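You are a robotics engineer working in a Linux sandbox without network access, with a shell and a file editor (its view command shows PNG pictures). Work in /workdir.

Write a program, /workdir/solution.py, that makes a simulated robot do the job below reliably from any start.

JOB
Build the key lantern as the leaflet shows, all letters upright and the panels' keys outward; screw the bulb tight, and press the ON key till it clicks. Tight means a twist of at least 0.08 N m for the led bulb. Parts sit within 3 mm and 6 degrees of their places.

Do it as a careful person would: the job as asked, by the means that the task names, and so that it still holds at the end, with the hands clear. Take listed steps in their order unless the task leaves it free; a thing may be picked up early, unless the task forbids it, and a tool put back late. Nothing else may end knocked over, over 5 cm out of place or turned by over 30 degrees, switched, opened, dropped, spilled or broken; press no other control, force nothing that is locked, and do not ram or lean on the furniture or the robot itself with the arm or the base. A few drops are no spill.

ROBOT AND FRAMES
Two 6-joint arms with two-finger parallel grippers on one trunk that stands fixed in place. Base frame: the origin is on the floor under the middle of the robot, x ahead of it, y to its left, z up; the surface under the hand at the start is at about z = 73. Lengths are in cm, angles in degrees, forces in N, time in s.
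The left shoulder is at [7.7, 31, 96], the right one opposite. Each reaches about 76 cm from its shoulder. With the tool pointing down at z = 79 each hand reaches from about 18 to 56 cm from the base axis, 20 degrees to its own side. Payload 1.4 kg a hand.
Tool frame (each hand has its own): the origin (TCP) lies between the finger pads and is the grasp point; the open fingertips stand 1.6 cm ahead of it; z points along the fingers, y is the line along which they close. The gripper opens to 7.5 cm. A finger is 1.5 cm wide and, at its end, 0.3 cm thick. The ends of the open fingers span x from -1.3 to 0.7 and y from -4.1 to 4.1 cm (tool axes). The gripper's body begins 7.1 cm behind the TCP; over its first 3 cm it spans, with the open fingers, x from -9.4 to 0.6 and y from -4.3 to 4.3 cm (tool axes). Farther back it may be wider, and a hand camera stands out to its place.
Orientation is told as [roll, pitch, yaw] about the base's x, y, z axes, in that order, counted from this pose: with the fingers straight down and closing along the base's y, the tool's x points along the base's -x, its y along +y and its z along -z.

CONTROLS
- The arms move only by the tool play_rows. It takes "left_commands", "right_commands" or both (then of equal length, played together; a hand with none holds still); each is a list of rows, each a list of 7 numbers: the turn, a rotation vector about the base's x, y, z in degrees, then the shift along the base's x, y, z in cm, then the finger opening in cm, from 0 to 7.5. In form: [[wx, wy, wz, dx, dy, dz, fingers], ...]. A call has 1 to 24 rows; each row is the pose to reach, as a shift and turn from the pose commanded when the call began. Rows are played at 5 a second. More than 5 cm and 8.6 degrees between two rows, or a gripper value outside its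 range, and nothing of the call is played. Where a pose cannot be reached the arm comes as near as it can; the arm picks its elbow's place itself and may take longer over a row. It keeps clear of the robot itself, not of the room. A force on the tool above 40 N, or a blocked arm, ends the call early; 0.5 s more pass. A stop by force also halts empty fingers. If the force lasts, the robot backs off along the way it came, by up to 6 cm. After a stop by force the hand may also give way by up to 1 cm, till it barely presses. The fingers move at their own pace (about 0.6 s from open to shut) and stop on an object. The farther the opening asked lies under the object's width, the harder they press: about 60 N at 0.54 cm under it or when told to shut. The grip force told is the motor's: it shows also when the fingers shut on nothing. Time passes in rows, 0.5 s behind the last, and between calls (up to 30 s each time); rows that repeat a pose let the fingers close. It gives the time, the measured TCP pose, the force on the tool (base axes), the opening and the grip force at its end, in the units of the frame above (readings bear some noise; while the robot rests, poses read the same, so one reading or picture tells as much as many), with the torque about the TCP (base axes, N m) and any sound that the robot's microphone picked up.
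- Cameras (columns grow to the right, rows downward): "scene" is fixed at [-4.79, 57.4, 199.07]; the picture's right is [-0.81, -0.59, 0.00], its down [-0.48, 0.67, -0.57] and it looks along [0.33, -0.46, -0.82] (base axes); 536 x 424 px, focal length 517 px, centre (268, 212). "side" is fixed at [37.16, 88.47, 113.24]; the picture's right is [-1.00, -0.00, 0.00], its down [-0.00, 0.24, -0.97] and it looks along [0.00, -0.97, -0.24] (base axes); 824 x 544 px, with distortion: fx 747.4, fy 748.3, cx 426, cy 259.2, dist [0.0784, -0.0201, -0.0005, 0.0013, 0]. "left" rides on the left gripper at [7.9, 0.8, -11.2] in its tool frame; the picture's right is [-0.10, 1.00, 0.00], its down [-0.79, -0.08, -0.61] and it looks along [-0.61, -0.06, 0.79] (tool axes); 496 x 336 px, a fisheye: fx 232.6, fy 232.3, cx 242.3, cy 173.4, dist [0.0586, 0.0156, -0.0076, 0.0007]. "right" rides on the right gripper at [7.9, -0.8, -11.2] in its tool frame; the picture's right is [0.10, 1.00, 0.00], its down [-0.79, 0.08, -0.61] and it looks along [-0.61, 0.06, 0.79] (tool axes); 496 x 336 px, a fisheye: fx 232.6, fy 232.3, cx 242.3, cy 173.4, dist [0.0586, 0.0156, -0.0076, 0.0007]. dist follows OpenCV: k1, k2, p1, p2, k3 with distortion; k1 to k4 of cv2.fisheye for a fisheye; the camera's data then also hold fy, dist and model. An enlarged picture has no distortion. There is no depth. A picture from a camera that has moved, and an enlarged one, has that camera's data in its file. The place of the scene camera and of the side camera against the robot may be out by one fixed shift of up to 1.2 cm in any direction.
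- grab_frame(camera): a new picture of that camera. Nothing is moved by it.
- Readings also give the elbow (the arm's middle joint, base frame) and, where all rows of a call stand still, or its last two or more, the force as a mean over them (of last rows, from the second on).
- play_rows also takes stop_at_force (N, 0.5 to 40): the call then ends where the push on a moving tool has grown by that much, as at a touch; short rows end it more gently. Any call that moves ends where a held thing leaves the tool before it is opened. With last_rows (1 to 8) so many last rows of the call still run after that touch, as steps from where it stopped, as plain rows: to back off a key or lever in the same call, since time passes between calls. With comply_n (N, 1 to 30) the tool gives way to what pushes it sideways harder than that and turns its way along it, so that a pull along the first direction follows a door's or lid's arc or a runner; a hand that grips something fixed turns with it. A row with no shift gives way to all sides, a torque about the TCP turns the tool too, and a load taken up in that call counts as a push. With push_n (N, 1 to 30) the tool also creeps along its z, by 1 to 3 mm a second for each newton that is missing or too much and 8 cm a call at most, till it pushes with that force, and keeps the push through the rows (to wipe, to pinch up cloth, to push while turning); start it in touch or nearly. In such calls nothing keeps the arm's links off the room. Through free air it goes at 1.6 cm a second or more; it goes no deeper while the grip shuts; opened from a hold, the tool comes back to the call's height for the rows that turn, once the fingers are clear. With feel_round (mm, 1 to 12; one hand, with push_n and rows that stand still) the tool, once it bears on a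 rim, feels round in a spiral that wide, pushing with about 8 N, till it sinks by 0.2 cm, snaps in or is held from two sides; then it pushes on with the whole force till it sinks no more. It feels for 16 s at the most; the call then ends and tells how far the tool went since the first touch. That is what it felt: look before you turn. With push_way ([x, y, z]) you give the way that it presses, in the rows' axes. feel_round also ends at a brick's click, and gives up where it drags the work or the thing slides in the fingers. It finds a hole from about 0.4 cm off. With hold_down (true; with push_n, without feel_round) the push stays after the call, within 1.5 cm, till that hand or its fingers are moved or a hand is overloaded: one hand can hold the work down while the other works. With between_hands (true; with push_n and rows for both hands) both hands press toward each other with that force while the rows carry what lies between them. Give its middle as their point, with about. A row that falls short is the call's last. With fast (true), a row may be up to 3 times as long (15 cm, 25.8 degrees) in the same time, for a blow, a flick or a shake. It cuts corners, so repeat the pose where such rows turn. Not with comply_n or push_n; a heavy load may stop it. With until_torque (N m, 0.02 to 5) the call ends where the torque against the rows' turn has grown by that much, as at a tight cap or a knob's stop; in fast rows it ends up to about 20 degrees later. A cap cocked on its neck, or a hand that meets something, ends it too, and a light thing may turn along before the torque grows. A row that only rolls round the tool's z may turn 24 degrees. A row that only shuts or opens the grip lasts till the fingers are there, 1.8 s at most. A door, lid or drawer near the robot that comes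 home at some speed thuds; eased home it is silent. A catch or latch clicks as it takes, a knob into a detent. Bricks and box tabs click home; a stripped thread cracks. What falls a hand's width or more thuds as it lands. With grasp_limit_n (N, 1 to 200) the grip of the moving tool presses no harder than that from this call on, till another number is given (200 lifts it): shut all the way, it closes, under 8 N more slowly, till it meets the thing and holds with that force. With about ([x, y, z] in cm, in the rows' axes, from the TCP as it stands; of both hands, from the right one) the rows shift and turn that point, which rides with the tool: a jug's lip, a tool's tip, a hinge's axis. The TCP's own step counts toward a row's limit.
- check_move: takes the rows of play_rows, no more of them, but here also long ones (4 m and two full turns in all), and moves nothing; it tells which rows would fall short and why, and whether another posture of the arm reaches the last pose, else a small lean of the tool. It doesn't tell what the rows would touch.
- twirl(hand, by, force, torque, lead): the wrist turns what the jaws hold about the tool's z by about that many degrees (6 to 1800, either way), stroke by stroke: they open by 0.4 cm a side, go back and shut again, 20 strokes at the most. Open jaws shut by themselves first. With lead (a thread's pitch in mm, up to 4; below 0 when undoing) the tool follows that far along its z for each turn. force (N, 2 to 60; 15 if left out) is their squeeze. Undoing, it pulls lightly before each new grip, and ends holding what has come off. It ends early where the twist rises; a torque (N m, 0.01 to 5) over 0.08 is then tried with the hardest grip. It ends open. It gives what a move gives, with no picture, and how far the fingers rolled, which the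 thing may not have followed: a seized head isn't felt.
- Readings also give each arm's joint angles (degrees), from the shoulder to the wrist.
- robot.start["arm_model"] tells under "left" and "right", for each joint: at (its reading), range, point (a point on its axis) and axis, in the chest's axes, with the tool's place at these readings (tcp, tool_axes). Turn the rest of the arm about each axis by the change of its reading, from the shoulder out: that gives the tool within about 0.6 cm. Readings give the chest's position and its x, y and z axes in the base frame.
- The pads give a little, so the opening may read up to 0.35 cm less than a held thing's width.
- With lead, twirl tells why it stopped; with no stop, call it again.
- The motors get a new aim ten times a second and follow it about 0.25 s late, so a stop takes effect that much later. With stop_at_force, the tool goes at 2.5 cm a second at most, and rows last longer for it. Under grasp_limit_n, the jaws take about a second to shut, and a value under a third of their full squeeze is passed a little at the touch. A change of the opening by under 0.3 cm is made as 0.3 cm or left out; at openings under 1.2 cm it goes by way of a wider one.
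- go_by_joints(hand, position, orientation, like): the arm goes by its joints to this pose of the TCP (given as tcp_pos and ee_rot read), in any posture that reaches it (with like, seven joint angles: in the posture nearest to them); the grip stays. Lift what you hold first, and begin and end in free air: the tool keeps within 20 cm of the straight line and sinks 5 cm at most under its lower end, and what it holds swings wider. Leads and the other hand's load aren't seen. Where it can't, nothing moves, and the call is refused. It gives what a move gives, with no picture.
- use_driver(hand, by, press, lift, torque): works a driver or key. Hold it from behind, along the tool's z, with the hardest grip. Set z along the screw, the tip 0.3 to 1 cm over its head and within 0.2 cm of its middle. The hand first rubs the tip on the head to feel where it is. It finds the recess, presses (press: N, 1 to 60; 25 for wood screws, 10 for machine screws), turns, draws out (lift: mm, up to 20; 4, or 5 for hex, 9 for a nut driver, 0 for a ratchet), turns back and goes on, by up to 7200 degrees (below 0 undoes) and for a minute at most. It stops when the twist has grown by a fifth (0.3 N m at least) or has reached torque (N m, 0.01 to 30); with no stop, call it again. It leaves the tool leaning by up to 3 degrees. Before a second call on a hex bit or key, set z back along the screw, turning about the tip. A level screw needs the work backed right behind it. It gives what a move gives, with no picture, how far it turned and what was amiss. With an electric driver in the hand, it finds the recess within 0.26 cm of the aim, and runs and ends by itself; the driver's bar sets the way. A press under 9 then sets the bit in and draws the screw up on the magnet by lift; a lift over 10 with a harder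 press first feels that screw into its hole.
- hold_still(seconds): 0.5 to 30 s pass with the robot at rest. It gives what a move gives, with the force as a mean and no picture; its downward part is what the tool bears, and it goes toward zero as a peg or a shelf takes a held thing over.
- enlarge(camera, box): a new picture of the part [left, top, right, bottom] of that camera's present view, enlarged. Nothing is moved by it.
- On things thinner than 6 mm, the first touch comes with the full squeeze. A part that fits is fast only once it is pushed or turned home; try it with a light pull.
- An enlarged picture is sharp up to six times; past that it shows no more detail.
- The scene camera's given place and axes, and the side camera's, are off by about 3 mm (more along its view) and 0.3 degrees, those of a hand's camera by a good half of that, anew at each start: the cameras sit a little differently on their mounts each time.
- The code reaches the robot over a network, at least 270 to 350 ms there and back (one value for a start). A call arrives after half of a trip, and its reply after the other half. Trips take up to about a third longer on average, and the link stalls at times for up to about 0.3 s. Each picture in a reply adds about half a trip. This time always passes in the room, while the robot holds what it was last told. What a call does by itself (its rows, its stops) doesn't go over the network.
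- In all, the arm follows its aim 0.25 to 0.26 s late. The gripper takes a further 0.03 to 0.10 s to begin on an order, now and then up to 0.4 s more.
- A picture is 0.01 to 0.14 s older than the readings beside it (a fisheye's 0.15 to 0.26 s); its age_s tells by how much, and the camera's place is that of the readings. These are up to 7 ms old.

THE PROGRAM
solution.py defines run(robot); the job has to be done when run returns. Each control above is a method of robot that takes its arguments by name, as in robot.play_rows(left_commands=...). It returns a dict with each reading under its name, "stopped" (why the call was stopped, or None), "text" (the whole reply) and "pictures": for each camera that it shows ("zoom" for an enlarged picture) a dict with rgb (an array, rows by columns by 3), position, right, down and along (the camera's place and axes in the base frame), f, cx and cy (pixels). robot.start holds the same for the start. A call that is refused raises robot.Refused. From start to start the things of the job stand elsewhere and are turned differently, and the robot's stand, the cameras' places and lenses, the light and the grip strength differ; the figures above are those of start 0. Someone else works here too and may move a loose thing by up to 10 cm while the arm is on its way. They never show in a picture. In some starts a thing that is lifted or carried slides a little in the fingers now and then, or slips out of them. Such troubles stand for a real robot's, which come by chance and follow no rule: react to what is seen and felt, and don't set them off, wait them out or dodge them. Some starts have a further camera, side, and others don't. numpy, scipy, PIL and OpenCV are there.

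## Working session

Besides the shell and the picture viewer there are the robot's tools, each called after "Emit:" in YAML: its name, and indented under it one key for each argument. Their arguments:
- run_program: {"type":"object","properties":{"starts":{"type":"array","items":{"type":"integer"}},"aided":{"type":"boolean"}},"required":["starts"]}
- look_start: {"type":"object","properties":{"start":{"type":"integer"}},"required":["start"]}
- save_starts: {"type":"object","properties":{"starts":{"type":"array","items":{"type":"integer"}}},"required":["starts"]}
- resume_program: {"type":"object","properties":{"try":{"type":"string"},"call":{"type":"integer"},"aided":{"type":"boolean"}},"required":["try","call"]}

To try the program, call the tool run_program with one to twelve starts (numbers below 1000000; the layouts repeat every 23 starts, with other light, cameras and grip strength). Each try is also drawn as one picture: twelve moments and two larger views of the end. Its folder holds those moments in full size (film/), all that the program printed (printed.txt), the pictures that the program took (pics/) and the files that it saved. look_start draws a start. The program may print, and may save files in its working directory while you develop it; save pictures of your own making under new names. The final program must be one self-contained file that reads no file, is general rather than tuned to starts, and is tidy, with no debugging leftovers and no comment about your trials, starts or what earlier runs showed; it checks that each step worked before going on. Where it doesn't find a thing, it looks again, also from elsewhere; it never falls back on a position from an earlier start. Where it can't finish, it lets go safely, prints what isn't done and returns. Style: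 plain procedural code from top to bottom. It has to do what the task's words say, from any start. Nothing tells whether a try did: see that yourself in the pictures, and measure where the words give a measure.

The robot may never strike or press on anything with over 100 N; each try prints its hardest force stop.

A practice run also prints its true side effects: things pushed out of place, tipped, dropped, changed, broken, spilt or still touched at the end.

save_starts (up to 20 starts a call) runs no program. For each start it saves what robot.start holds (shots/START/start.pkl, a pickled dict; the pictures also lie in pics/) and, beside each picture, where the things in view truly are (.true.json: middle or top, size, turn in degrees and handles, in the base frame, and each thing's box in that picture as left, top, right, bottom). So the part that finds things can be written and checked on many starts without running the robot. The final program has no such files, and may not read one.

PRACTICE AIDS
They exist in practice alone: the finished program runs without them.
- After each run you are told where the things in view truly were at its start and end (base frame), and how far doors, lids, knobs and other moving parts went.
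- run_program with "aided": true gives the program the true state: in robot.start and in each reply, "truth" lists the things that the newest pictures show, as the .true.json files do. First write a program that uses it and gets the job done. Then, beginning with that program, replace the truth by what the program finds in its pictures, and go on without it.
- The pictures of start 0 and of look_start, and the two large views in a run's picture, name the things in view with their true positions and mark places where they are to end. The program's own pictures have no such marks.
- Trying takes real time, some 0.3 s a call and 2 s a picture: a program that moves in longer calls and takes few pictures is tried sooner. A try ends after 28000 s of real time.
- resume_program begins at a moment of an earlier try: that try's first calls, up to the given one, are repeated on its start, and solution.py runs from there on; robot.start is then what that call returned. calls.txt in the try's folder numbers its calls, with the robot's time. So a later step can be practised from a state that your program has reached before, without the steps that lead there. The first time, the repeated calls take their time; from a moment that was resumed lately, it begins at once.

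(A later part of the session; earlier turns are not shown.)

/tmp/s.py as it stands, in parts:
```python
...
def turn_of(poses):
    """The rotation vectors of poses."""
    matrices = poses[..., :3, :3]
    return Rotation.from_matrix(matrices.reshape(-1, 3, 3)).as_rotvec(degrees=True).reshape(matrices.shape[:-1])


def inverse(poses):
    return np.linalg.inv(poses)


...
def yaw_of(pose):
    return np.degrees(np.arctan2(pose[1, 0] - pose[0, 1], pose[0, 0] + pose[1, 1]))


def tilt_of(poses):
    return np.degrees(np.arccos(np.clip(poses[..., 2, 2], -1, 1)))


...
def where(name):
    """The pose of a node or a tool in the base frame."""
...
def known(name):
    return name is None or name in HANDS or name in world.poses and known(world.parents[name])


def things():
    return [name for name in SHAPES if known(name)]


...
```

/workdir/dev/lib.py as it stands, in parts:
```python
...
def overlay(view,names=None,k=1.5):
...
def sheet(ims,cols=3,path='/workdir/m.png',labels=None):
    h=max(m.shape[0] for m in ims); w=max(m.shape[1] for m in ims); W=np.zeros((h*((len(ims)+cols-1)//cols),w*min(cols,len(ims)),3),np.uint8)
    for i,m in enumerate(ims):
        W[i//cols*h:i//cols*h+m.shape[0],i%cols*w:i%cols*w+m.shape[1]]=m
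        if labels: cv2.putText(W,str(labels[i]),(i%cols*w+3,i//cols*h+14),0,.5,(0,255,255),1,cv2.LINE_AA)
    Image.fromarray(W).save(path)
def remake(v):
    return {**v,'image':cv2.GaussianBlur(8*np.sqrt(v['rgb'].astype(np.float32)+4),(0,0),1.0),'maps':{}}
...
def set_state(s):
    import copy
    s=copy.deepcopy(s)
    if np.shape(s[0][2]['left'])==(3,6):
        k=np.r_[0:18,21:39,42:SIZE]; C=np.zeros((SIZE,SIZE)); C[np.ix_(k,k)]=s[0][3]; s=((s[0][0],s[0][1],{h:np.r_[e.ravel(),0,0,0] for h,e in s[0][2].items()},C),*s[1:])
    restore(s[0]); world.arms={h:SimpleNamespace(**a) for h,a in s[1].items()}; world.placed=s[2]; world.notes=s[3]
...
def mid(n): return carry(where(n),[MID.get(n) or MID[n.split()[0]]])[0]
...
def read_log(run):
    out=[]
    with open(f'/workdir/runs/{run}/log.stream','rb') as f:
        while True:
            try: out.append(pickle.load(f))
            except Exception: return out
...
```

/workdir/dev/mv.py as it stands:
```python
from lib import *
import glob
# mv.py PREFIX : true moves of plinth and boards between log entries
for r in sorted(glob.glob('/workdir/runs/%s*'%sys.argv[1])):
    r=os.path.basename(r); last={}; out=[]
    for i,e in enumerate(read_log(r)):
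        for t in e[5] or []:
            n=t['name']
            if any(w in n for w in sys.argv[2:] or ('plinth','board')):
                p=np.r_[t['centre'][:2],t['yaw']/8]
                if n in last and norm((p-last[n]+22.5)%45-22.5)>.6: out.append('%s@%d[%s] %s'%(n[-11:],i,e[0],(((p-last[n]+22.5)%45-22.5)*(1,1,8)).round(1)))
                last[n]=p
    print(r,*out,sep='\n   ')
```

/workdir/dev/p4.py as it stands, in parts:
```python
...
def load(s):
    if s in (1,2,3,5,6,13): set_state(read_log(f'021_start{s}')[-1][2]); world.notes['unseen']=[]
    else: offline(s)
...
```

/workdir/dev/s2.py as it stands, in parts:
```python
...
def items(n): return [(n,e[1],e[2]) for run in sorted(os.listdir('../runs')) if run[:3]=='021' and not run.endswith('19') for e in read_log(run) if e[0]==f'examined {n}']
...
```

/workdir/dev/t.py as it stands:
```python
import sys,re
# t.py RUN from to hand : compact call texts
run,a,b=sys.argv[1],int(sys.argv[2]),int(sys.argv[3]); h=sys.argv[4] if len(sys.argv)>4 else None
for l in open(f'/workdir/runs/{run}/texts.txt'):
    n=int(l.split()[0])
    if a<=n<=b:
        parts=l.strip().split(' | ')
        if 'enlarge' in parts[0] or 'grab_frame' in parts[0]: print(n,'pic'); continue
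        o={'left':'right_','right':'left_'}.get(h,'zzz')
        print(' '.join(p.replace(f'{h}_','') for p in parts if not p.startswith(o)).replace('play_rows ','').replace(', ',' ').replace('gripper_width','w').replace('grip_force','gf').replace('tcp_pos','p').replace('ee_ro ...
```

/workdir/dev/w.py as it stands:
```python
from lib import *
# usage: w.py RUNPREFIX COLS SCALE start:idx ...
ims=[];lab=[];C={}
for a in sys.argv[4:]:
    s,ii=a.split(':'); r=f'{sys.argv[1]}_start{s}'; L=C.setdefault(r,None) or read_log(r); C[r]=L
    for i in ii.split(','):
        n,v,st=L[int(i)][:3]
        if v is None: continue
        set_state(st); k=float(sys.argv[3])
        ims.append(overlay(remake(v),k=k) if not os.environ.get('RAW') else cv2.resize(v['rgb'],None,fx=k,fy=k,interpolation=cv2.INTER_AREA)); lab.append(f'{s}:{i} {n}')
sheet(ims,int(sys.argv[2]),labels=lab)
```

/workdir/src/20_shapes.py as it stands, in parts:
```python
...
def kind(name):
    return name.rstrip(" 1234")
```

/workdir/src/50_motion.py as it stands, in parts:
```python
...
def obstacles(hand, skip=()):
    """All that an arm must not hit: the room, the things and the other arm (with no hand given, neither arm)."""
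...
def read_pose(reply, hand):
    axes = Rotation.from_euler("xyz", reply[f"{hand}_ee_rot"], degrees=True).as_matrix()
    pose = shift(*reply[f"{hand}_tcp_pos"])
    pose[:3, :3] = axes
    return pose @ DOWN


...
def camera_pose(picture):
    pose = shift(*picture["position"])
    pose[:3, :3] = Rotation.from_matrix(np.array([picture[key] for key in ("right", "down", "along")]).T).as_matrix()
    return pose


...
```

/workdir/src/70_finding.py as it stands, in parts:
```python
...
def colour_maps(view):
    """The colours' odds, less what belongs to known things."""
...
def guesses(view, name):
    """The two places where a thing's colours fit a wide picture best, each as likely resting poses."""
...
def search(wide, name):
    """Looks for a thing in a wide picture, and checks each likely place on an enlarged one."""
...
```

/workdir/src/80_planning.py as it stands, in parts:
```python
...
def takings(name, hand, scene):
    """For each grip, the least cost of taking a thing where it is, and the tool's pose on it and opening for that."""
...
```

```bash
cd /workdir/dev; python3 mv.py 038_start246 plinth board; sed -n 200,245p ../runs/038_start246/log.txt | cut -c1-130; python3 t.py 038_start246 298 306 | cut -c1-230; python3 w.py 038 4 0.7 246:194,196,200,201 244:9,22,49,55
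```

```text
038_start246
   tern plinth@43[refit plinth] [-0.7 -0.6  7. ]
   tern plinth@44[round panel board] [-11.7   7.4 -97. ]
   tern plinth@48[identify plinth] [0.7 0.5 1. ]
   tern plinth@194[refit bulb] [-1.5 -1.2  2. ]
   tern plinth@200[identify plinth] [-16.4  -2.7 -71. ]
   tern plinth@206[wide right] [  4.2 -16.3  81. ]
   tern plinth@207[wide right] [  2.3 -15.4 -40. ]
   tern plinth@208[wide right] [18.4 -4.2  2. ]
   post board@208[wide right] [ 1.1 -0.1  1. ]
   tern plinth@209[wide right] [ -3.   21.4 -58. ]
199 c302 t=564 TROUBLE bulb the plinth is not as it was
200 c305 t=573 identify plinth [  0.11 -35.06   0.  ]
201 c307 t=576 identify plinth [  0.07 -42.7    0.  ]
202 c310 t=582 wide left 
203 c312 t=586 wide left 
204 c314 t=588 wide left 
205 c316 t=592 wide left 
206 c319 t=601 wide right 
207 c321 t=605 wide right 
208 c323 t=608 wide right 
209 c325 t=613 wide right 
210 c328 t=621 wide left 
211 c330 t=624 wide left 
212 c332 t=628 wide left 
213 c334 t=631 wide left 
214 c337 t=640 wide right 
215 c339 t=643 wide right 
216 c340 t=643 identify plinth [  0.36 -15.71   0.  ]
217 c342 t=647 wide right 
218 c344 t=652 wide right 
219 c348 t=662 wide left 
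220 c350 t=665 wide left 
221 c352 t=668 wide left 
222 c354 t=671 wide left 
223 c357 t=680 wide right 
224 c359 t=683 wide right 
225 c360 t=683 identify plinth [  0.36 -14.86   0.  ]
226 c362 t=688 wide right 
227 c363 t=688 identify plinth [  0.36 -10.69   0.  ]
228 c365 t=693 wide right 
229 c369 t=702 wide left 
230 c371 t=706 wide left 
231 c373 t=708 wide left 
232 c375 t=713 wide left 
233 c378 t=722 wide right 
234 c380 t=726 wide right 
235 c381 t=726 identify plinth [  0.36 -15.52   0.  ]
236 c383 t=731 wide right 
237 c384 t=731 identify plinth [  0.38 -11.2    0.  ]
238 c386 t=736 wide right 
239 c386 t=736 TROUBLE bulb cannot find the plinth
240 c389 t=741 refit bulb [ 0.74 12.   -0.09  0.5   3.97]
241 c395 t=758 TROUBLE bulb the right arm was stopped: stopped in row 23 (right hand): the force on the tool passed its limit at 4
242 c397 t=762 wide right 
243 c399 t=766 wide right 
244 c400 t=766 identify plinth [  0.37 -13.11   0.  ]
298 {} [4] t: 550.3 left_p: [21.63 49.1 99.22] left_r: [1.3 -12.3 48.2] left_force: [-0.2 -1.0 -0.2] left_torque: [-0.04 0.02 0.03] left_w: 7.51 left_gf: 0.0 right_p: [34.82 0.91 83.11] right_r: [4.5 -61.1 65.3] right_force: [0.4 
299 pic
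300 {} [18] t: 556.8 left_p: [22.82 6.49 91.41] left_r: [-45.2 -34.2 14.1] left_force: [-1.1 1.3 -0.4] left_torque: [0.08 -0.01 -0.03] left_w: 7.51 left_gf: 0.2 right_p: [34.8 0.88 83.11] right_r: [4.6 -60.9 65.1] right_force: [0.
301 pic
302 {} [21] t: 563.5 left_p: [21.41 49.02 99.0] left_r: [1.1 -11.9 48.6] left_force: [0.6 -0.8 0.9] left_torque: [-0.02 -0.01 0.04] left_w: 7.51 left_gf: 0.1 right_p: [34.8 0.87 83.11] right_r: [4.7 -60.8 65.0] right_force: [0.3 0
303 {} [20] t: 568.4 left_p: [21.45 49.06 98.98] left_r: [1.1 -12.0 48.6] left_force: [-0.6 0.4 1.2] left_torque: [0.0 0.03 0.04] left_w: 7.51 left_gf: 0.1 right_p: [20.24 -47.75 99.28] right_r: [-2.9 -10.6 -51.5] right_force: [-0
304 {} [17] t: 573.0 left_p: [34.9 0.05 92.86] left_r: [-2.5 -8.9 39.3] left_force: [-1.5 1.2 -1.2] left_torque: [-0.07 0.06 0.0] left_w: 7.51 left_gf: 0.1 right_p: [20.24 -47.73 99.38] right_r: [-2.9 -10.7 -51.7] right_force: [-0
305 pic
306 {} [7] t: 576.5 left_p: [42.66 3.58 90.23] left_r: [6.2 2.7 76.5] left_force: [-2.9 0.9 -1.2] left_torque: [0.02 -0.02 -0.03] left_w: 7.51 left_gf: 0.0 right_p: [20.25 -47.73 99.42] right_r: [-2.9 -10.7 -51.7] right_force: [-0
```

View /workdir/m.png

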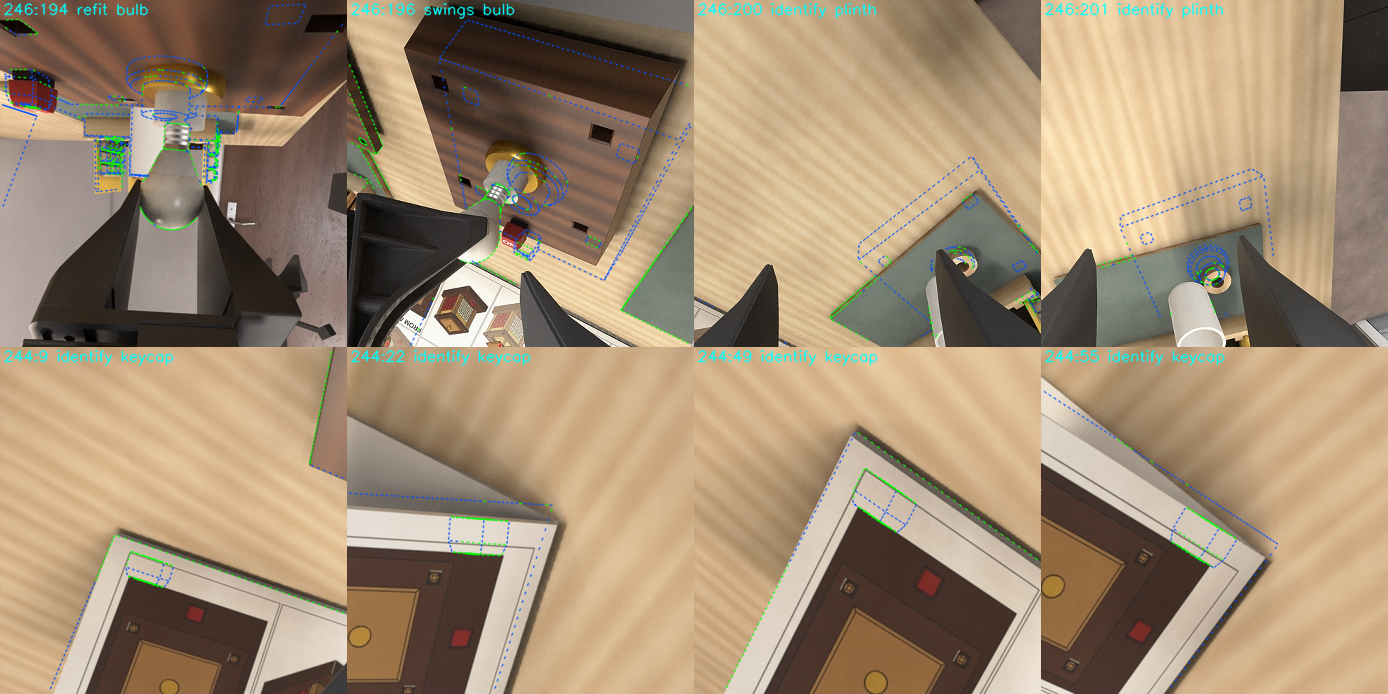

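```bash
cd /workdir; for d in runs/03[5-8]_*; do echo -n "${d:5} "; grep -E "(landed|seen|sunk|left) bulb|stroke" $d/log.txt | awk '{gsub(/[\[\]]/," "); if ($4=="stroke") {if(!s) printf "| stroke %s", $6; s=1} else if ($4!="left"|| ($6<1&&$6>-1)) printf "%s(%.2f,%.2f) ", substr($4,1,2), sqrt($6*$6+$7*$7), $8}'; echo; done | cut -c1-200
```

```text
035_start141 la(0.09,0.08) se(0.07,0.03) su(0.11,0.07) le(0.05,0.05) | stroke 0.07
035_start142 la(0.25,0.49) se(0.32,0.46) la(0.62,0.16) se(0.79,0.11) su(0.52,0.18) le(0.09,-0.05) | stroke -0.
035_start143 la(0.14,-0.06) se(0.06,-0.01) su(0.06,-0.07) le(0.04,0.07) | stroke 0.02
035_start144 la(0.04,0.14) se(0.09,0.11) su(0.07,0.17) le(0.05,0.03) | stroke 0.06
035_start145 la(0.03,-0.07) se(0.04,-0.04) su(0.02,-0.13) le(0.02,0.02) | stroke 0.07
035_start146 la(0.33,0.53) se(0.33,0.59) la(0.09,0.12) se(0.01,0.06) su(0.10,0.13) le(0.01,0.02) | stroke 0.05
035_start147 la(0.11,-0.28) se(0.12,-0.34) su(0.14,-0.14) le(0.03,0.06) | stroke 0.03
035_start148 la(0.09,-0.01) se(0.11,-0.04) su(0.04,-0.03) le(0.02,0.05) | stroke 0.13
036_start149 la(0.21,0.35) se(0.45,0.31) la(0.11,0.38) se(0.24,0.59) la(0.17,-0.12) se(0.06,-0.05) su(0.19,-0.02) le(0.08,-0.02) | stroke 0.12
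036_start150 la(0.13,0.14) se(0.18,0.26) la(0.11,-0.15) se(0.01,-0.01) su(0.07,-0.08) le(0.05,0.03) | stroke 0.08
036_start151 la(0.20,0.02) se(0.04,-0.09) su(0.31,-0.42) le(1.45,-2.26) 
036_start152 
036_start153 
036_start154 la(0.25,0.36) se(0.17,0.33) la(0.16,0.67) se(0.13,0.54) la(0.03,-0.03) se(0.28,-0.20) su(0.18,-0.26) le(0.08,0.05) | stroke 0.1
036_start155 la(0.16,0.00) se(0.11,-0.03) su(0.13,-0.01) le(0.04,0.02) | stroke 0.04
036_start156 la(0.17,0.31) se(0.12,0.27) la(0.11,0.01) se(0.24,0.10) su(0.26,0.09) le(0.17,0.01) | stroke 0.03
037_start174 la(0.47,0.53) se(0.53,0.51) la(0.10,0.15) se(0.06,0.16) su(0.22,-0.06) le(0.01,0.01) | stroke 0.02
037_start175 la(0.09,0.39) se(0.21,0.54) la(0.01,-0.04) se(0.02,0.04) su(0.01,0.09) le(0.01,0.03) | stroke 0.11
037_start176 la(0.40,0.59) se(0.07,0.34) la(0.13,0.23) se(0.19,0.04) su(0.14,0.11) le(0.03,0.02) | stroke 0.03
037_start180 
037_start181 la(0.09,-0.05) se(0.13,-0.02) su(0.19,-0.09) le(0.05,0.08) | stroke 0.02
037_start182 la(0.11,-0.23) se(0.31,-0.33) su(0.13,-0.38) le(0.06,-0.01) | stroke 0.04
037_start183 la(0.16,-0.01) se(0.09,0.04) su(0.21,0.06) le(0.04,0.04) | stroke 0.07
037_start184 la(0.18,0.07) se(0.21,0.06) su(0.13,0.08) le(0.04,0.02) | stroke 0.03
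037_start185 la(0.19,0.01) se(0.01,-0.03) su(0.08,0.00) le(0.01,0.01) | stroke 0.04
037_start186 la(0.15,0.09) se(0.02,-0.01) su(0.08,0.08) le(0.04,0.04) | stroke 0.1
037_start188 la(0.24,0.17) se(0.41,0.23) su(0.11,-0.14) le(0.04,0.00) | stroke 0.05
037_start189 la(0.16,0.42) se(0.15,0.42) la(0.12,-0.07) se(0.12,-0.03) su(0.16,0.03) le(0.04,0.08) | stroke 0.1
038_start230 la(0.06,0.02) se(0.14,-0.02) su(0.09,-0.01) le(0.06,-0.00) | stroke 0.02
038_start231 la(0.21,0.55) se(0.14,0.49) la(0.14,0.06) se(0.06,-0.07) su(0.24,0.01) le(0.01,0.00) | stroke 0.09
038_start232 la(0.13,0.04) se(0.05,0.02) su(0.20,-0.01) le(0.06,0.00) | stroke 0.07
038_start234 la(0.13,-0.10) se(0.05,-0.08) su(0.09,-0.03) le(0.09,-0.01) | stroke 0.01
038_start235 la(0.17,-0.07) se(0.97,0.31) la(0.14,0.50) se(0.17,0.44) la(0.06,0.26) se(0.09,0.19) su(0.12,-0.07) le(0.02,0.02) | stroke 0.04
038_start237 la(0.08,0.12) se(0.05,0.11) su(0.04,0.07) le(0.02,-0.01) | stroke 0.07
038_start242 la(0.33,0.50) se(0.21,0.44) la(0.25,0.29) se(0.09,0.23) su(0.34,-0.10) le(0.01,0.02) | stroke 0.1
038_start244 
038_start245 la(0.17,0.39) se(0.09,0.39) la(0.10,0.10) se(0.03,0.05) su(0.12,0.01) le(0.02,-0.01) | stroke 0.04
038_start246 la(0.15,0.21) se(0.11,0.29) la(0.06,0.25) se(0.05,0.26) 
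038_start248 la(0.21,0.18) se(0.45,0.18) su(0.26,0.18) le(0.08,-0.04) | stroke 0.1
038_start249 
```

```bash
cd /workdir/dev; head -12 ../runs/038_start244/log.txt; cat > z.py <<'E'
from lib import *
L=read_log('038_start244')
i=max(k for k in range(9) if L[k][0].startswith('wide')); v=remake(L[i][1]); set_state(L[8][2]); 
print(i,things(),where('leaflet')[:3,3],yaw_of(where('leaflet')))
for P in guesses(v,'keycap'): print(P[0][:3,3])
m=colour_maps(v)
sheet([overlay(v,k=1.3),cv2.resize(np.uint8(255*np.dstack([v['colours']['red'],m['red'],m['white']])),None,fx=1.3,fy=1.3)],2)
E
python3 z.py
```

```text
  0 c5 t=7 wide right 
  1 c6 t=7 identify plinth [ 0.76 49.14  0.  ]
  2 c7 t=7 identify post board [  0.71 100.32   0.  ]
  3 c7 t=7 identify leaflet [  0. -inf   0.]
  4 c9 t=12 wide right 
  5 c11 t=16 wide right 
  6 c11 t=16 identify leaflet [ 0.95 33.78  1.  ]
  7 c13 t=20 wide right 
  8 c14 t=20 identify panel board [  0.7  160.46   1.  ]
  9 c15 t=20 identify keycap [0.66 6.3  1.  ]
 10 c16 t=20 identify bulb [0.7  4.27 1.  ]
 11 c17 t=20 identify bulb [ 0.37 -0.91  1.  ]
7 ['plinth', 'post board', 'panel board', 'leaflet', 'post 1', 'post 2', 'post 3', 'post 4', 'panel 1', 'panel 2', 'panel 3', 'panel 4'] [66.08  3.55 73.08] -76.22384735506849
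[ 67.68 -13.18  73.  ]
```

View /workdir/m.png

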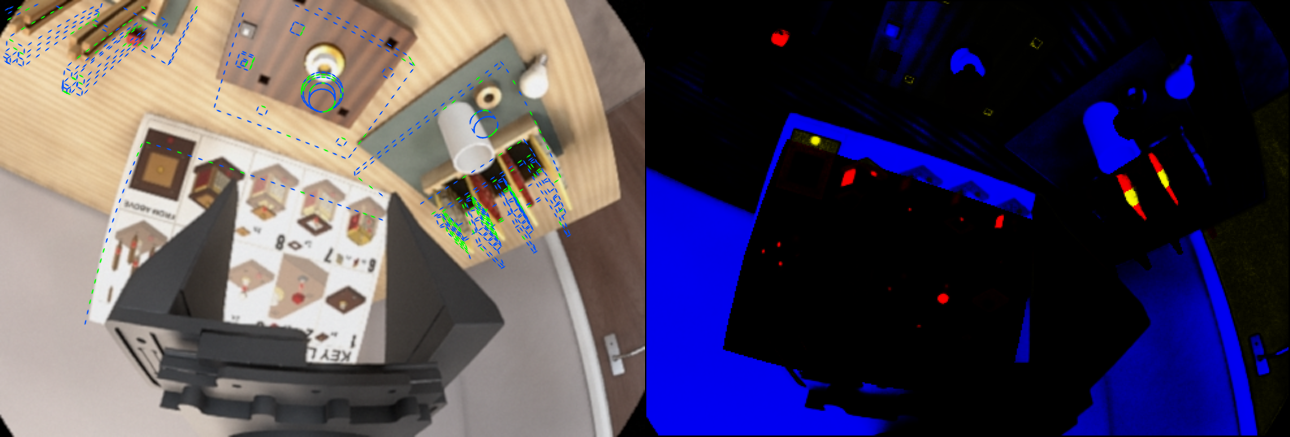

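```bash
cd /workdir/dev; python3 w.py 038 3 1 244:1,4,5,7,8,12; cat > z.py <<'E'
from lib import *
L=read_log('038_start244')
for i in list(range(0,30)):
    set_state(L[i][2]); T={t['name']:t for t in L[i][5] or []}
    print(i,L[i][0],'R',world.errors['right'][:6],world.errors['right'][18:],[(n,np.round(mid(n)-t['centre'],1).tolist()) for n in SUPPORTS if known(n) for k,t in T.items() if n in k])
E
python3 z.py | cut -c1-220
```

```text
0 wide right R [0. 0. 0. 0. 0. 0.] [0. 0. 0.] []
1 identify plinth R [-0.16  0.01 -0.21 -3.43  0.09  2.44] [-1.5  -0.29  0.52] [('plinth', [0.6, -1.4, -0.0])]
2 identify post board R [-0.14 -0.23 -0.21 -3.67 -0.12  3.56] [-1.73 -0.49  0.03] [('plinth', [0.7, -1.6, -0.1]), ('post board', [-0.5, -1.7, 0.2])]
3 identify leaflet R [-0.14 -0.23 -0.21 -3.67 -0.12  3.56] [-1.73 -0.49  0.03] [('plinth', [0.7, -1.6, -0.1]), ('post board', [-0.5, -1.7, 0.2])]
4 wide right R [-0.3   0.21 -0.28 -4.29 -0.76  1.18] [-1.93 -0.46  0.29] [('plinth', [0.2, -0.6, -0.1]), ('post board', [0.0, -0.8, 0.2])]
5 wide right R [-0.35  0.21  0.16 -4.88 -0.81  1.23] [-1.7  -0.51  0.63] [('plinth', [0.5, -0.6, -0.1]), ('post board', [0.3, -0.8, 0.2])]
6 identify leaflet R [-0.37  0.18  0.23 -4.92 -0.78  1.24] [-1.65 -0.48  0.66] [('plinth', [0.5, -0.6, -0.1]), ('post board', [0.3, -0.8, 0.2])]
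7 wide right R [-0.37  0.18  0.23 -4.92 -0.78  1.24] [-1.65 -0.48  0.66] [('plinth', [0.5, -0.6, -0.1]), ('post board', [0.3, -0.8, 0.2])]
8 identify panel board R [-0.35  0.05  0.11 -4.78 -0.72  1.21] [-1.6  -0.48  0.62] [('plinth', [0.6, -0.6, -0.1]), ('post board', [0.4, -0.8, 0.2])]
9 identify keycap R [ 0.12  0.15 -0.3  -4.56 -0.66  1.22] [-2.41 -0.69  0.49] [('plinth', [-0.5, -0.4, -0.1]), ('post board', [-0.4, -0.7, 0.2])]
10 identify bulb R [ 0.33  0.16 -0.36 -4.52 -0.68  1.22] [-2.46 -0.94  0.46] [('plinth', [-0.6, -0.5, -0.1]), ('post board', [-0.5, -0.8, 0.2])]
11 identify bulb R [ 0.08  0.15 -0.31 -4.55 -0.68  1.23] [-2.42 -0.7   0.48] [('plinth', [-0.4, -0.4, -0.1]), ('post board', [-0.4, -0.7, 0.2])]
12 identify tube R [ 0.41  0.16 -0.38 -4.51 -0.69  1.22] [-2.49 -1.01  0.46] [('plinth', [-0.7, -0.5, -0.1]), ('post board', [-0.5, -0.8, 0.2])]
13 wide left R [-0.04  0.23 -0.48 -4.36 -0.67  1.26] [-2.5  -0.65  0.4 ] [('plinth', [-0.4, -0.5, -0.1]), ('post board', [-0.5, -0.7, 0.2]), ('panel board', [-0.6, -0.4, 0.1])]
14 identify bulb R [-0.04  0.23 -0.48 -4.36 -0.67  1.26] [-2.5  -0.65  0.4 ] [('plinth', [-0.4, -0.5, -0.1]), ('post board', [-0.5, -0.7, 0.2]), ('panel board', [-0.6, -0.4, 0.1])]
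15 wide left R [-0.35  0.1  -0.03 -4.79 -0.7   1.2 ] [-2.46 -0.42  0.6 ] [('plinth', [-0.3, -0.6, -0.1]), ('post board', [-0.5, -0.8, 0.1]), ('panel board', [-0.5, -0.4, 0.1])]
16 wide left R [-0.19  0.09  0.01 -4.81 -0.7   1.16] [-2.34 -0.45  0.61] [('plinth', [-0.3, -0.4, -0.1]), ('post board', [-0.4, -0.7, 0.1]), ('panel board', [-0.5, -0.3, 0.1])]
17 wide left R [-0.2   0.12  0.   -4.82 -0.77  1.16] [-2.33 -0.4   0.65] [('plinth', [-0.3, -0.3, -0.1]), ('panel board', [-0.5, -0.2, 0.1])]
18 identify frame R [-0.21  0.12  0.   -4.82 -0.77  1.16] [-2.33 -0.4   0.65] [('plinth', [-0.3, -0.3, -0.1]), ('panel board', [-0.5, -0.2, 0.1])]
19 wide right R [-0.16  0.24 -0.18 -4.62 -0.72  1.18] [-2.15 -0.36  0.63] [('plinth', [-0.3, -0.3, -0.1]), ('post board', [-0.3, -0.5, 0.1]), ('panel board', [-0.4, -0.2, 0.1])]
20 identify roof R [-0.12  0.23 -0.17 -4.62 -0.72  1.18] [-2.12 -0.39  0.63] [('plinth', [-0.2, -0.3, -0.1]), ('post board', [-0.3, -0.5, 0.1]), ('panel board', [-0.4, -0.2, 0.1])]
21 identify plinth R [-0.1   0.26 -0.18 -4.64 -0.96  1.26] [-2.11 -0.44  0.62] [('plinth', [-0.4, -0.3, 0.1]), ('post board', [-0.3, -0.5, 0.1]), ('panel board', [-0.4, -0.2, 0.1])]
22 identify keycap R [-0.14  0.27 -0.17 -4.66 -0.94  1.26] [-2.15 -0.44  0.63] [('plinth', [-0.4, -0.3, 0.1]), ('post board', [-0.3, -0.5, 0.1])]
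23 identify bulb R [-0.17  0.29 -0.13 -4.78 -1.06  1.24] [-2.19 -0.42  0.65] [('plinth', [-0.4, -0.3, 0.1]), ('post board', [-0.3, -0.5, 0.1]), ('panel board', [-0.4, -0.3, 0.1])]
24 identify tube R [-0.16  0.33 -0.21 -4.72 -1.04  1.25] [-2.2  -0.43  0.62] [('plinth', [-0.4, -0.3, 0.1]), ('panel board', [-0.4, -0.3, 0.1])]
25 identify frame R [-0.23  0.44 -0.26 -4.78 -1.08  1.14] [-2.17 -0.41  0.66] [('plinth', [-0.4, -0.4, 0.1]), ('post board', [-0.3, -0.5, 0.1]), ('panel board', [-0.4, -0.3, 0.0])]
26 identify roof R [-0.21  0.32 -0.28 -4.75 -1.09  1.17] [-2.12 -0.38  0.69] [('plinth', [-0.4, -0.4, 0.1]), ('post board', [-0.4, -0.5, 0.1]), ('panel board', [-0.4, -0.3, 0.0])]
27 posts None R [-0.26  0.3  -0.25 -4.72 -1.12  1.1 ] [-2.16 -0.4   0.66] [('plinth', [-0.3, -0.4, 0.1]), ('post board', [-0.3, -0.5, 0.1]), ('panel board', [-0.4, -0.3, 0.0])]
28 rack panel 1 R [-0.27  0.32 -0.3  -4.68 -1.11  1.1 ] [-2.17 -0.41  0.65] [('plinth', [-0.3, -0.4, 0.1]), ('post board', [-0.3, -0.5, 0.1]), ('panel board', [-0.4, -0.3, 0.0])]
29 rack panel 2 R [-0.26  0.32 -0.3  -4.68 -1.11  1.1 ] [-2.17 -0.41  0.65] [('plinth', [-0.3, -0.4, 0.1]), ('post board', [-0.3, -0.5, 0.1]), ('panel board', [-0.4, -0.3, 0.0])]
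```

View /workdir/m.png

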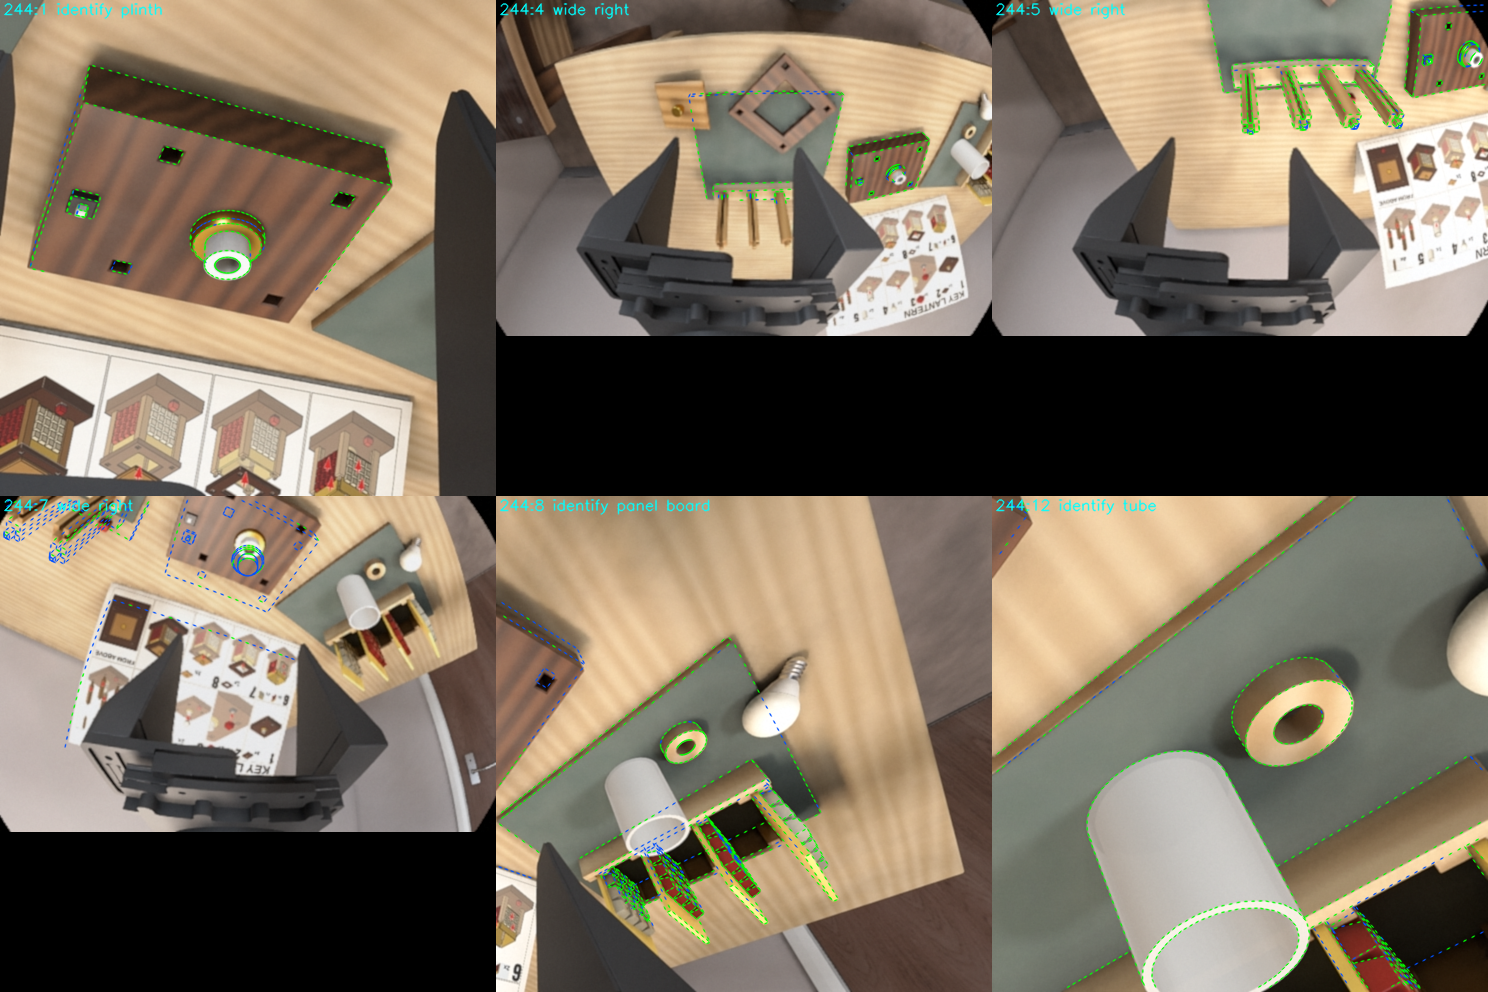

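```bash
cd /workdir/dev; sed -n '12,14p' ../runs/038_start244/texts.txt | cut -c1-700; cat > z.py <<'E'
import re,glob,numpy as np
D=[]
for f in glob.glob('/workdir/runs/038*/texts.txt'):
    last=None
    for l in open(f):
        p={h:re.search(h+r'_tcp_pos: \[(.*?)\].*?'+h+r'_ee_rot: \[(.*?)\]',l) for h in('left','right')}
        if not p['left'] or not p['right']: continue
        cur={h:np.array((m[1]+','+m[2]).split(','),float) for h,m in p.items()}
        m=re.search(r"(grab_frame|enlarge) \{'camera': '(\w+)'",l)
        if m and last: d=cur[m[2]]-last[m[2]]; D.append((m[1]=='enlarge',np.linalg.norm(d[:3]),np.abs((d[3:]+180)%360-180).max(),f[14:26],l.split()[0]))
        last=cur
for k in (0,1):
    A=np.array([d[1:3] for d in D if d[0]==k]); print(k,len(A),np.percentile(A,[50,75,90,97,100],axis=0).round(2).T if len(A) else '')
print(sorted(D,key=lambda d:-d[2])[:12])
E
python3 z.py
```

```text
12 play_rows {} [14] t: 20.2 | left_tcp_pos: [21.02, 48.55, 100.13] | left_ee_rot: [0.4, -12.5, 50.1] | left_force: [1.2, 0.4, 0.8] | left_torque: [0.0, 0.03, 0.04] | left_gripper_width: 7.5 | left_grip_force: 0.0 | right_tcp_pos: [45.53, -5.3, 96.96] | right_ee_rot: [-0.6, -10.8, 34.9] | right_force: [-0.2, 0.6, 0.5] | right_torque: [-0.01, -0.01, -0.05] | right_gripper_width: 7.5 | right_grip_force: 0.0 | right joints allow a turn about the tool's z of: [120.0, -120.0]
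13 grab_frame {'camera': 'right'} [] taken
14 enlarge {'camera': 'right', 'box': [272.4561178028924, 25.75526462792243, 460.6973630123686, 213.99650983739866]} [] 1.61 times; it has an f, cx and cy of its own
0 0 
1 0 
[]
```

```bash
cd /workdir/dev; cat > z.py <<'E'
from lib import *
import glob,re
L=read_log('038_start244')
for i in (5,6,7,8,9): v=L[i][1]; print(i,v['position'],v['along'],{k:x for k,x in v.items() if k in('age_s','t')},L[i][4])
print(L[7][1].keys())
D=[]
for r in sorted(glob.glob('/workdir/runs/038*')):
    r=os.path.basename(r); T={}
    for l in open(f'/workdir/runs/{r}/texts.txt'):
        p={h:re.search(h+r'_tcp_pos: \[(.*?)\].*?'+h+r'_ee_rot: \[(.*?)\]',l) for h in HANDS}
        if p['left'] and p['right']: T[int(l.split()[0])]={f'{h}_{k}':[float(x) for x in m[j].split(',')] for h,m in p.items() for j,k in((1,'tcp_pos'),(2,'ee_rot'))}
    seen=set()
    for i,e in enumerate(read_log(r)):
        c=e[2][3].get('calls')
        if e[1] is not None and c-1 in T and c not in seen:
            seen.add(c); h=e[1]['hand']; d=inverse(read_pose(T[c-1],h)@e[2][1][h]['mount'])@camera_pose(e[1])
            D.append((norm(d[:3,3]),norm(turn_of(d)),r[4:],i,e[0],e[1].get('age_s')))
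A=np.array([d[:2] for d in D]); print(len(A),np.percentile(A,[50,75,90,97,99,100],axis=0).T)
for d in sorted(D,key=lambda d:-d[1])[:14]: print(np.array(d[:2]),d[2:])
E
python3 z.py
```

```text
5 [ 38.78 -37.17 107.63] [ 0.7  -0.09 -0.71] {'age_s': 0.207} 15.8
6 [ 38.78 -37.17 107.63] [ 0.7  -0.09 -0.71] {'age_s': 0.207} 15.8
7 [ 37.77 -11.6  106.63] [ 0.58  0.47 -0.66] {'age_s': 0.214} 20.2
8 [ 37.73 -11.62 106.55] [ 0.58  0.47 -0.67] {'age_s': 0.199} 20.2
9 [ 37.73 -11.63 106.55] [ 0.58  0.47 -0.67] {'age_s': 0.217} 20.2
dict_keys(['position', 'right', 'down', 'along', 'f', 'cx', 'cy', 'fy', 'dist', 'model', 'age_s', 'rgb', 'hand'])
1555 [[0.08 0.13 0.18 0.3  0.46 0.99]
 [0.16 0.25 0.38 0.96 1.53 1.7 ]]
[0.55 1.7 ] ('start245', 145, 'refit bulb', 0.159)
[0.42 1.69] ('start232', 160, 'refit bulb', 0.248)
[0.46 1.68] ('start235', 147, 'refit bulb', 0.208)
[0.42 1.66] ('start234', 125, 'refit bulb', 0.233)
[0.42 1.66] ('start231', 143, 'refit bulb', 0.212)
[0.32 1.6 ] ('start237', 140, 'refit bulb', 0.218)
[0.44 1.6 ] ('start234', 123, 'refit bulb', 0.22)
[0.37 1.58] ('start232', 154, 'refit bulb', 0.222)
[0.52 1.58] ('start245', 143, 'refit bulb', 0.164)
[0.57 1.58] ('start230', 111, 'refit bulb', 0.187)
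[0.36 1.58] ('start232', 152, 'refit bulb', 0.231)
[0.23 1.56] ('start242', 127, 'refit bulb', 0.186)
[0.33 1.55] ('start242', 131, 'refit bulb', 0.196)
[0.34 1.53] ('start248', 143, 'refit bulb', 0.214)
```

```bash
cd /workdir/dev; cat > z.py <<'E'
from lib import *
import glob
R=[]
for r in sorted(glob.glob('/workdir/runs/%s*'%sys.argv[1])):
    r=os.path.basename(r)
    for i,e in enumerate(read_log(r)):
        if e[0].startswith('round'):
            n=e[0][6:]; set_state(e[2]); T=[t for t in e[5] or [] if kind(n).split()[-1] in t['name'] and (n in t['name'] or n not in STANDING)]
            d=min([norm(mid(n)-t['centre']) for t in T] or [-1]); R.append((n,*e[3],d,r[4:],i))
for n in sorted({x[0] for x in R}):
    G=[x for x in R if x[0]==n and x[5]<2 and x[1]>.5]
    if G: print(n,len(G),'q,ev,col pct0,3,10,50',np.percentile([x[2:5] for x in G],[0,3,10,50],axis=0).T.round(2).tolist())
    for x in [x for x in R if x[0]==n and (x[5]>=2 or x[2]<.4 and x[1]>.4)][:8]: print('     ',np.array(x[1:6]),x[6:])
E
python3 z.py 038
```

```text
bulb 10 q,ev,col pct0,3,10,50 [[0.54, 0.55, 0.56, 0.85], [0.89, 1.05, 1.41, 5.95], [0.0, 0.09, 0.31, 0.78]]
frame 19 q,ev,col pct0,3,10,50 [[0.59, 0.59, 0.68, 0.79], [14.41, 15.08, 16.15, 31.97], [0.47, 0.47, 0.49, 0.76]]
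keycap 1 q,ev,col pct0,3,10,50 [[0.67, 0.67, 0.67, 0.67], [4.77, 4.77, 4.77, 4.77], [0.67, 0.67, 0.67, 0.67]]
panel board 59 q,ev,col pct0,3,10,50 [[0.53, 0.62, 0.68, 0.76], [22.94, 48.21, 71.56, 125.78], [0.05, 0.08, 0.16, 0.47]]
plinth 31 q,ev,col pct0,3,10,50 [[0.66, 0.68, 0.72, 0.79], [18.43, 28.29, 31.29, 51.54], [0.1, 0.18, 0.34, 0.53]]
post board 60 q,ev,col pct0,3,10,50 [[0.6, 0.69, 0.7, 0.79], [29.07, 43.91, 68.18, 95.65], [0.04, 0.07, 0.1, 0.22]]
roof 8 q,ev,col pct0,3,10,50 [[0.56, 0.56, 0.57, 0.69], [8.02, 8.35, 9.11, 14.75], [0.0, 0.12, 0.39, 0.6]]
tube 17 q,ev,col pct0,3,10,50 [[0.63, 0.66, 0.74, 0.87], [7.31, 7.59, 8.17, 13.34], [0.62, 0.66, 0.72, 0.84]]
```

```bash
cd /workdir/dev; cat > k1.py <<'E'
from lib import *
import lib,glob
lib.report=lambda *a:None
def states(pre='03[5-9]'):
    f='/tmp/kstates.pkl'
    C=pickle.load(open(f,'rb')) if os.path.exists(f) else {}
    for r in sorted(glob.glob('/workdir/runs/%s*'%pre)):
        r=os.path.basename(r)
        if r not in C:
            L=read_log(r); e=[x for x in L if x[0] in('plan keycap','TROUBLE keycap')]
            T=[t for x in L[:45] if x[5] for t in x[5] if 'keycap' in t['name']]
            C[r]=(e[0][2],T[-1] if T else None) if e else None
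    pickle.dump(C,open(f,'wb'))
    return sorted([(int(r.split('start')[1])%23,r,*c) for r,c in C.items() if c],key=lambda x:x[:2])
if __name__=='__main__':
  for l,r,s,t in states():
    set_state(s)
    if not known('keycap') or world.parents['keycap']: continue
    sc=obstacles(None,['keycap']); o=[]
    for h in HANDS:
        c,T,op=takings('keycap',h,sc); b=c.argmin()
        if np.isfinite(c[b]): o.append('%s n=%d cost %.0f lean %.0f open %.2f tilt %.0f'%(h,np.isfinite(c).sum(),c[b],norm(turn_of(inverse(GRIPS['keycap'].poses[b])@T[b])),op[b],tilt_of(where('keycap')@T[b]@DOWN)))
    print('L%d'%l,r[4:],mid('keycap').round(1),'err',(mid('keycap')-t['centre']).round(1) if t else '','tilt %.0f'%tilt_of(where('keycap')),*o)
E
python3 k1.py
```

```text
L0 start184 [ 60.6 -33.1  74.6] err [ 0.1 -0.  -0. ] tilt 3 right n=10 cost 29 lean 0 open 3.15 tilt 34
L0 start230 [ 60.5 -33.2  74.6] err [ 0.  -0.1  0. ] tilt 2 right n=9 cost 28 lean 0 open 3.15 tilt 34
L1 start185 [ 36.8 -31.8  73.7] err [-0.  -0.1  0. ] tilt 3 right n=47 cost 13 lean 0 open 3.15 tilt 3
L1 start231 [ 36.7 -31.8  73.7] err [-0.1 -0.1  0. ] tilt 1 left n=1 cost 47 lean 0 open 3.15 tilt 49 right n=51 cost 12 lean 0 open 3.15 tilt 1
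L2 start186 [ 58.5 -41.3  73.8] err [ 0.3 -0.1 -0.1] tilt 93 right n=4 cost 18 lean 0 open 3.15 tilt 19
L2 start232 [ 58.9 -40.9  73.8] err [ 0.6  0.3 -0.1] tilt 93 right n=4 cost 19 lean 0 open 3.15 tilt 19
L3 start141 [ 57.6 -32.8  74.5] err [ 0.1 -0.3 -0.1] tilt 3 right n=5 cost 54 lean 10 open 3.38 tilt 10
L4 start142 [ 57.3 -43.1  74. ] err [ 0.1 -0.6  0. ] tilt 34 right n=5 cost 66 lean 23 open 3.66 tilt 28
L4 start188 [ 57.1 -43.   74. ] err [-0.1 -0.5  0. ] tilt 33 right n=7 cost 67 lean 23 open 3.66 tilt 24
L4 start234 [ 57.4 -42.9  74. ] err [ 0.2 -0.4  0. ] tilt 33 right n=6 cost 69 lean 23 open 3.66 tilt 25
L5 start143 [ 50.2 -52.1  74.6] err [ 0.1 -0.1  0. ] tilt 2 right n=30 cost 17 lean 0 open 3.15 tilt 9
L5 start189 [ 50.4 -52.2  74.6] err [ 0.3 -0.2 -0. ] tilt 3 right n=23 cost 20 lean 0 open 3.15 tilt 10
L5 start235 [ 51.  -52.4  74.6] err [ 0.9 -0.4 -0. ] tilt 3 right n=24 cost 23 lean 0 open 3.15 tilt 10
L6 start144 [ 50.1 -50.4  74.6] err [0.1 0.1 0. ] tilt 2 right n=32 cost 19 lean 0 open 3.15 tilt 10
L7 start145 [ 58.6 -22.2  74.2] err [0.2 0.2 0. ] tilt 33 right n=3 cost 64 lean 0 open 2.55 tilt 52
L7 start237 [ 58.3 -23.   74.2] err [-0.1 -0.6  0. ] tilt 33
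L8 start146 [ 46.4 -44.8  74.6] err [ 0.1 -0.2  0. ] tilt 2 right n=35 cost 14 lean 0 open 3.15 tilt 2
L9 start147 [ 43.4 -48.8  74.6] err [-0.5  0.  -0. ] tilt 0 right n=6 cost 31 lean 0 open 3.15 tilt 48
L10 start148 [ 56.  -43.9  74.6] err [ 0.3 -0.2 -0. ] tilt 2 right n=13 cost 30 lean 0 open 3.15 tilt 47
L11 start149 [ 51.3 -50.4  74.5] err [ 0.7  0.1 -0.1] tilt 2 right n=38 cost 18 lean 0 open 3.15 tilt 9
L12 start150 [ 58.2 -47.9  73.7] err [ 0.1  0.  -0. ] tilt 3 right n=15 cost 27 lean 0 open 3.15 tilt 22
L12 start242 [ 58.3 -47.9  73.7] err [ 0.2 -0.  -0. ] tilt 3 right n=14 cost 27 lean 0 open 3.15 tilt 23
L13 start151 [ 56.1 -44.7  74.6] err [-0.1  0.4 -0. ] tilt 1 right n=8 cost 50 lean 10 open 3.38 tilt 9
L13 start174 [ 56.3 -45.4  74.6] err [ 0.1 -0.3 -0. ] tilt 2 right n=7 cost 57 lean 10 open 3.38 tilt 9
L14 start152 [ 59.6 -20.6  73.8] err [ 0.3 -0.1 -0.1] tilt 93 right n=1 cost 108 lean 31 open 3.82 tilt 25
L14 start175 [ 59.5 -20.8  73.8] err [ 0.2 -0.3 -0.1] tilt 91 right n=3 cost 75 lean 10 open 3.38 tilt 20
L14 start244 [ 72.7 -13.4  74. ] err [13.4  7.1  0.1] tilt 79
L15 start176 [ 48.8 -44.8  74.7] err [-0.5 -0.2  0.1] tilt 2 right n=22 cost 25 lean 0 open 3.15 tilt 34
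L15 start245 [ 49.  -45.3  74.6] err [-0.3 -0.7  0. ] tilt 1 right n=16 cost 27 lean 0 open 3.15 tilt 40
L16 start154 [ 52.9 -49.   73.8] err [ 0.1 -0.4 -0.1] tilt 92 right n=29 cost 27 lean 0 open 3.15 tilt 13
L16 start246 [ 53.5 -48.9  73.8] err [ 0.7 -0.2 -0.1] tilt 92 right n=29 cost 24 lean 0 open 3.15 tilt 25
L17 start155 [ 50.8 -25.4  74.6] err [ 0.8  0.5 -2.6] tilt 1 right n=5 cost 51 lean 0 open 2.55 tilt 33
L18 start156 [ 44.  -38.8  73.8] err [-0.1 -0.2 -0.1] tilt 92 right n=31 cost 10 lean 0 open 3.15 tilt 4
L18 start248 [ 43.7 -39.   73.8] err [-0.1 -0.4 -0.1] tilt 92 right n=30 cost 10 lean 0 open 3.15 tilt 4
L19 start180 [ 58.3 -55.4  74.5] err [ 0.6  0.  -0.1] tilt 2
L19 start249 [ 58.1 -55.7  74.6] err [ 0.4 -0.3 -0. ] tilt 2
L20 start181 [ 49.5 -31.3  74.6] err [-0.4 -0.3 -0. ] tilt 2 right n=32 cost 14 lean 0 open 3.15 tilt 2
L21 start182 [ 47.9 -43.1  73.7] err [ 0.1 -0.4 -0. ] tilt 2 right n=30 cost 15 lean 0 open 3.15 tilt 6
L22 start183 [ 54.2 -43.3  74.6] err [-0.2 -0.3 -0. ] tilt 1 right n=26 cost 22 lean 0 open 3.15 tilt 7
```

```bash
cd /workdir/dev; cat top2.py | head -30; python3 - <<'E'
import re
for r in ('038_start237','037_start175','038_start249','038_start234','037_start174','036_start155'):
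    print(r,[l.split()[0] for l in open(f'/workdir/runs/{r}/log.txt') if 'identify keycap' in l][:4])
E
```

```text
from lib import *
import lib
lib.report=lambda *a:None
def top(extra=(),k=6):
    im=np.full((100*k//1*0+60*k,130*k,3),230,np.uint8); px=lambda p:np.int32(np.c_[(60-p[:,1])*k,(80-p[:,0])*k])
    g=np.stack(np.meshgrid(np.arange(20,80,.5),np.arange(-70,60,.5),[73]),-1).reshape(-1,3); 
    for u in px(g[on_table(g,0)]): cv2.circle(im,tuple(map(int,u)),2,(255,255,200),-1)
    for n in things():
        for b in SHAPES[n]['bounds']: cv2.polylines(im,[cv2.convexHull(px(carry(where(n),skin([b]))))],True,(0,0,0),1)
    for P,c in extra:
        for u in px(P): cv2.circle(im,tuple(map(int,u)),2,c,-1)
    return im
if __name__=='__main__':
  ims=[]
  for a in sys.argv[1:]:
    r,i,n=a.split(':'); L=read_log(r); set_state(L[int(i)][2]); scene=obstacles(None,[n]); held=GRIPS[kind(n)].poses; ex=[]
    for h in HANDS:
        c,t,o=takings(n,h,scene); ok=np.flatnonzero(np.isfinite(c)); print(h,len(ok))
        if len(ok):
            ok=ok[np.argsort(c[ok])[:60]]; p,s=stopovers(n,h,held[ok]); e=settings(n,h,p,held[ok],5,scene).min(1); print(len(p),np.isfinite(e).sum(),np.sort(e)[:5])
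            ex+=[(p[:,:3,3],(255,0,0)),(p[np.isfinite(e),:3,3],(0,160,0))]
    ims.append(top(ex))
  sheet(ims,2)
038_start237 ['9', '20', '44', '47']
037_start175 ['20', '25', '55', '63']
038_start249 ['15', '26', '50', '53']
038_start234 ['21', '23', '58']
037_start174 ['22', '25']
036_start155 ['8', '19', '47']
```

```bash
cd /workdir/dev; RAW=1 python3 w.py 038 3 0.8 237:20,47 249:26,53 234:23,21; cp ../m.png /tmp/a.png; RAW=1 python3 w.py 037 3 0.8 175:25,63 174:25; python3 -c "
from PIL import Image
a=Image.open('/tmp/a.png'); b=Image.open('/workdir/m.png'); c=Image.new('RGB',(a.width,a.height+b.height)); c.paste(a,(0,0)); c.paste(b,(0,a.height)); c.save('/workdir/m.png')"
```

```text
(no output)
```

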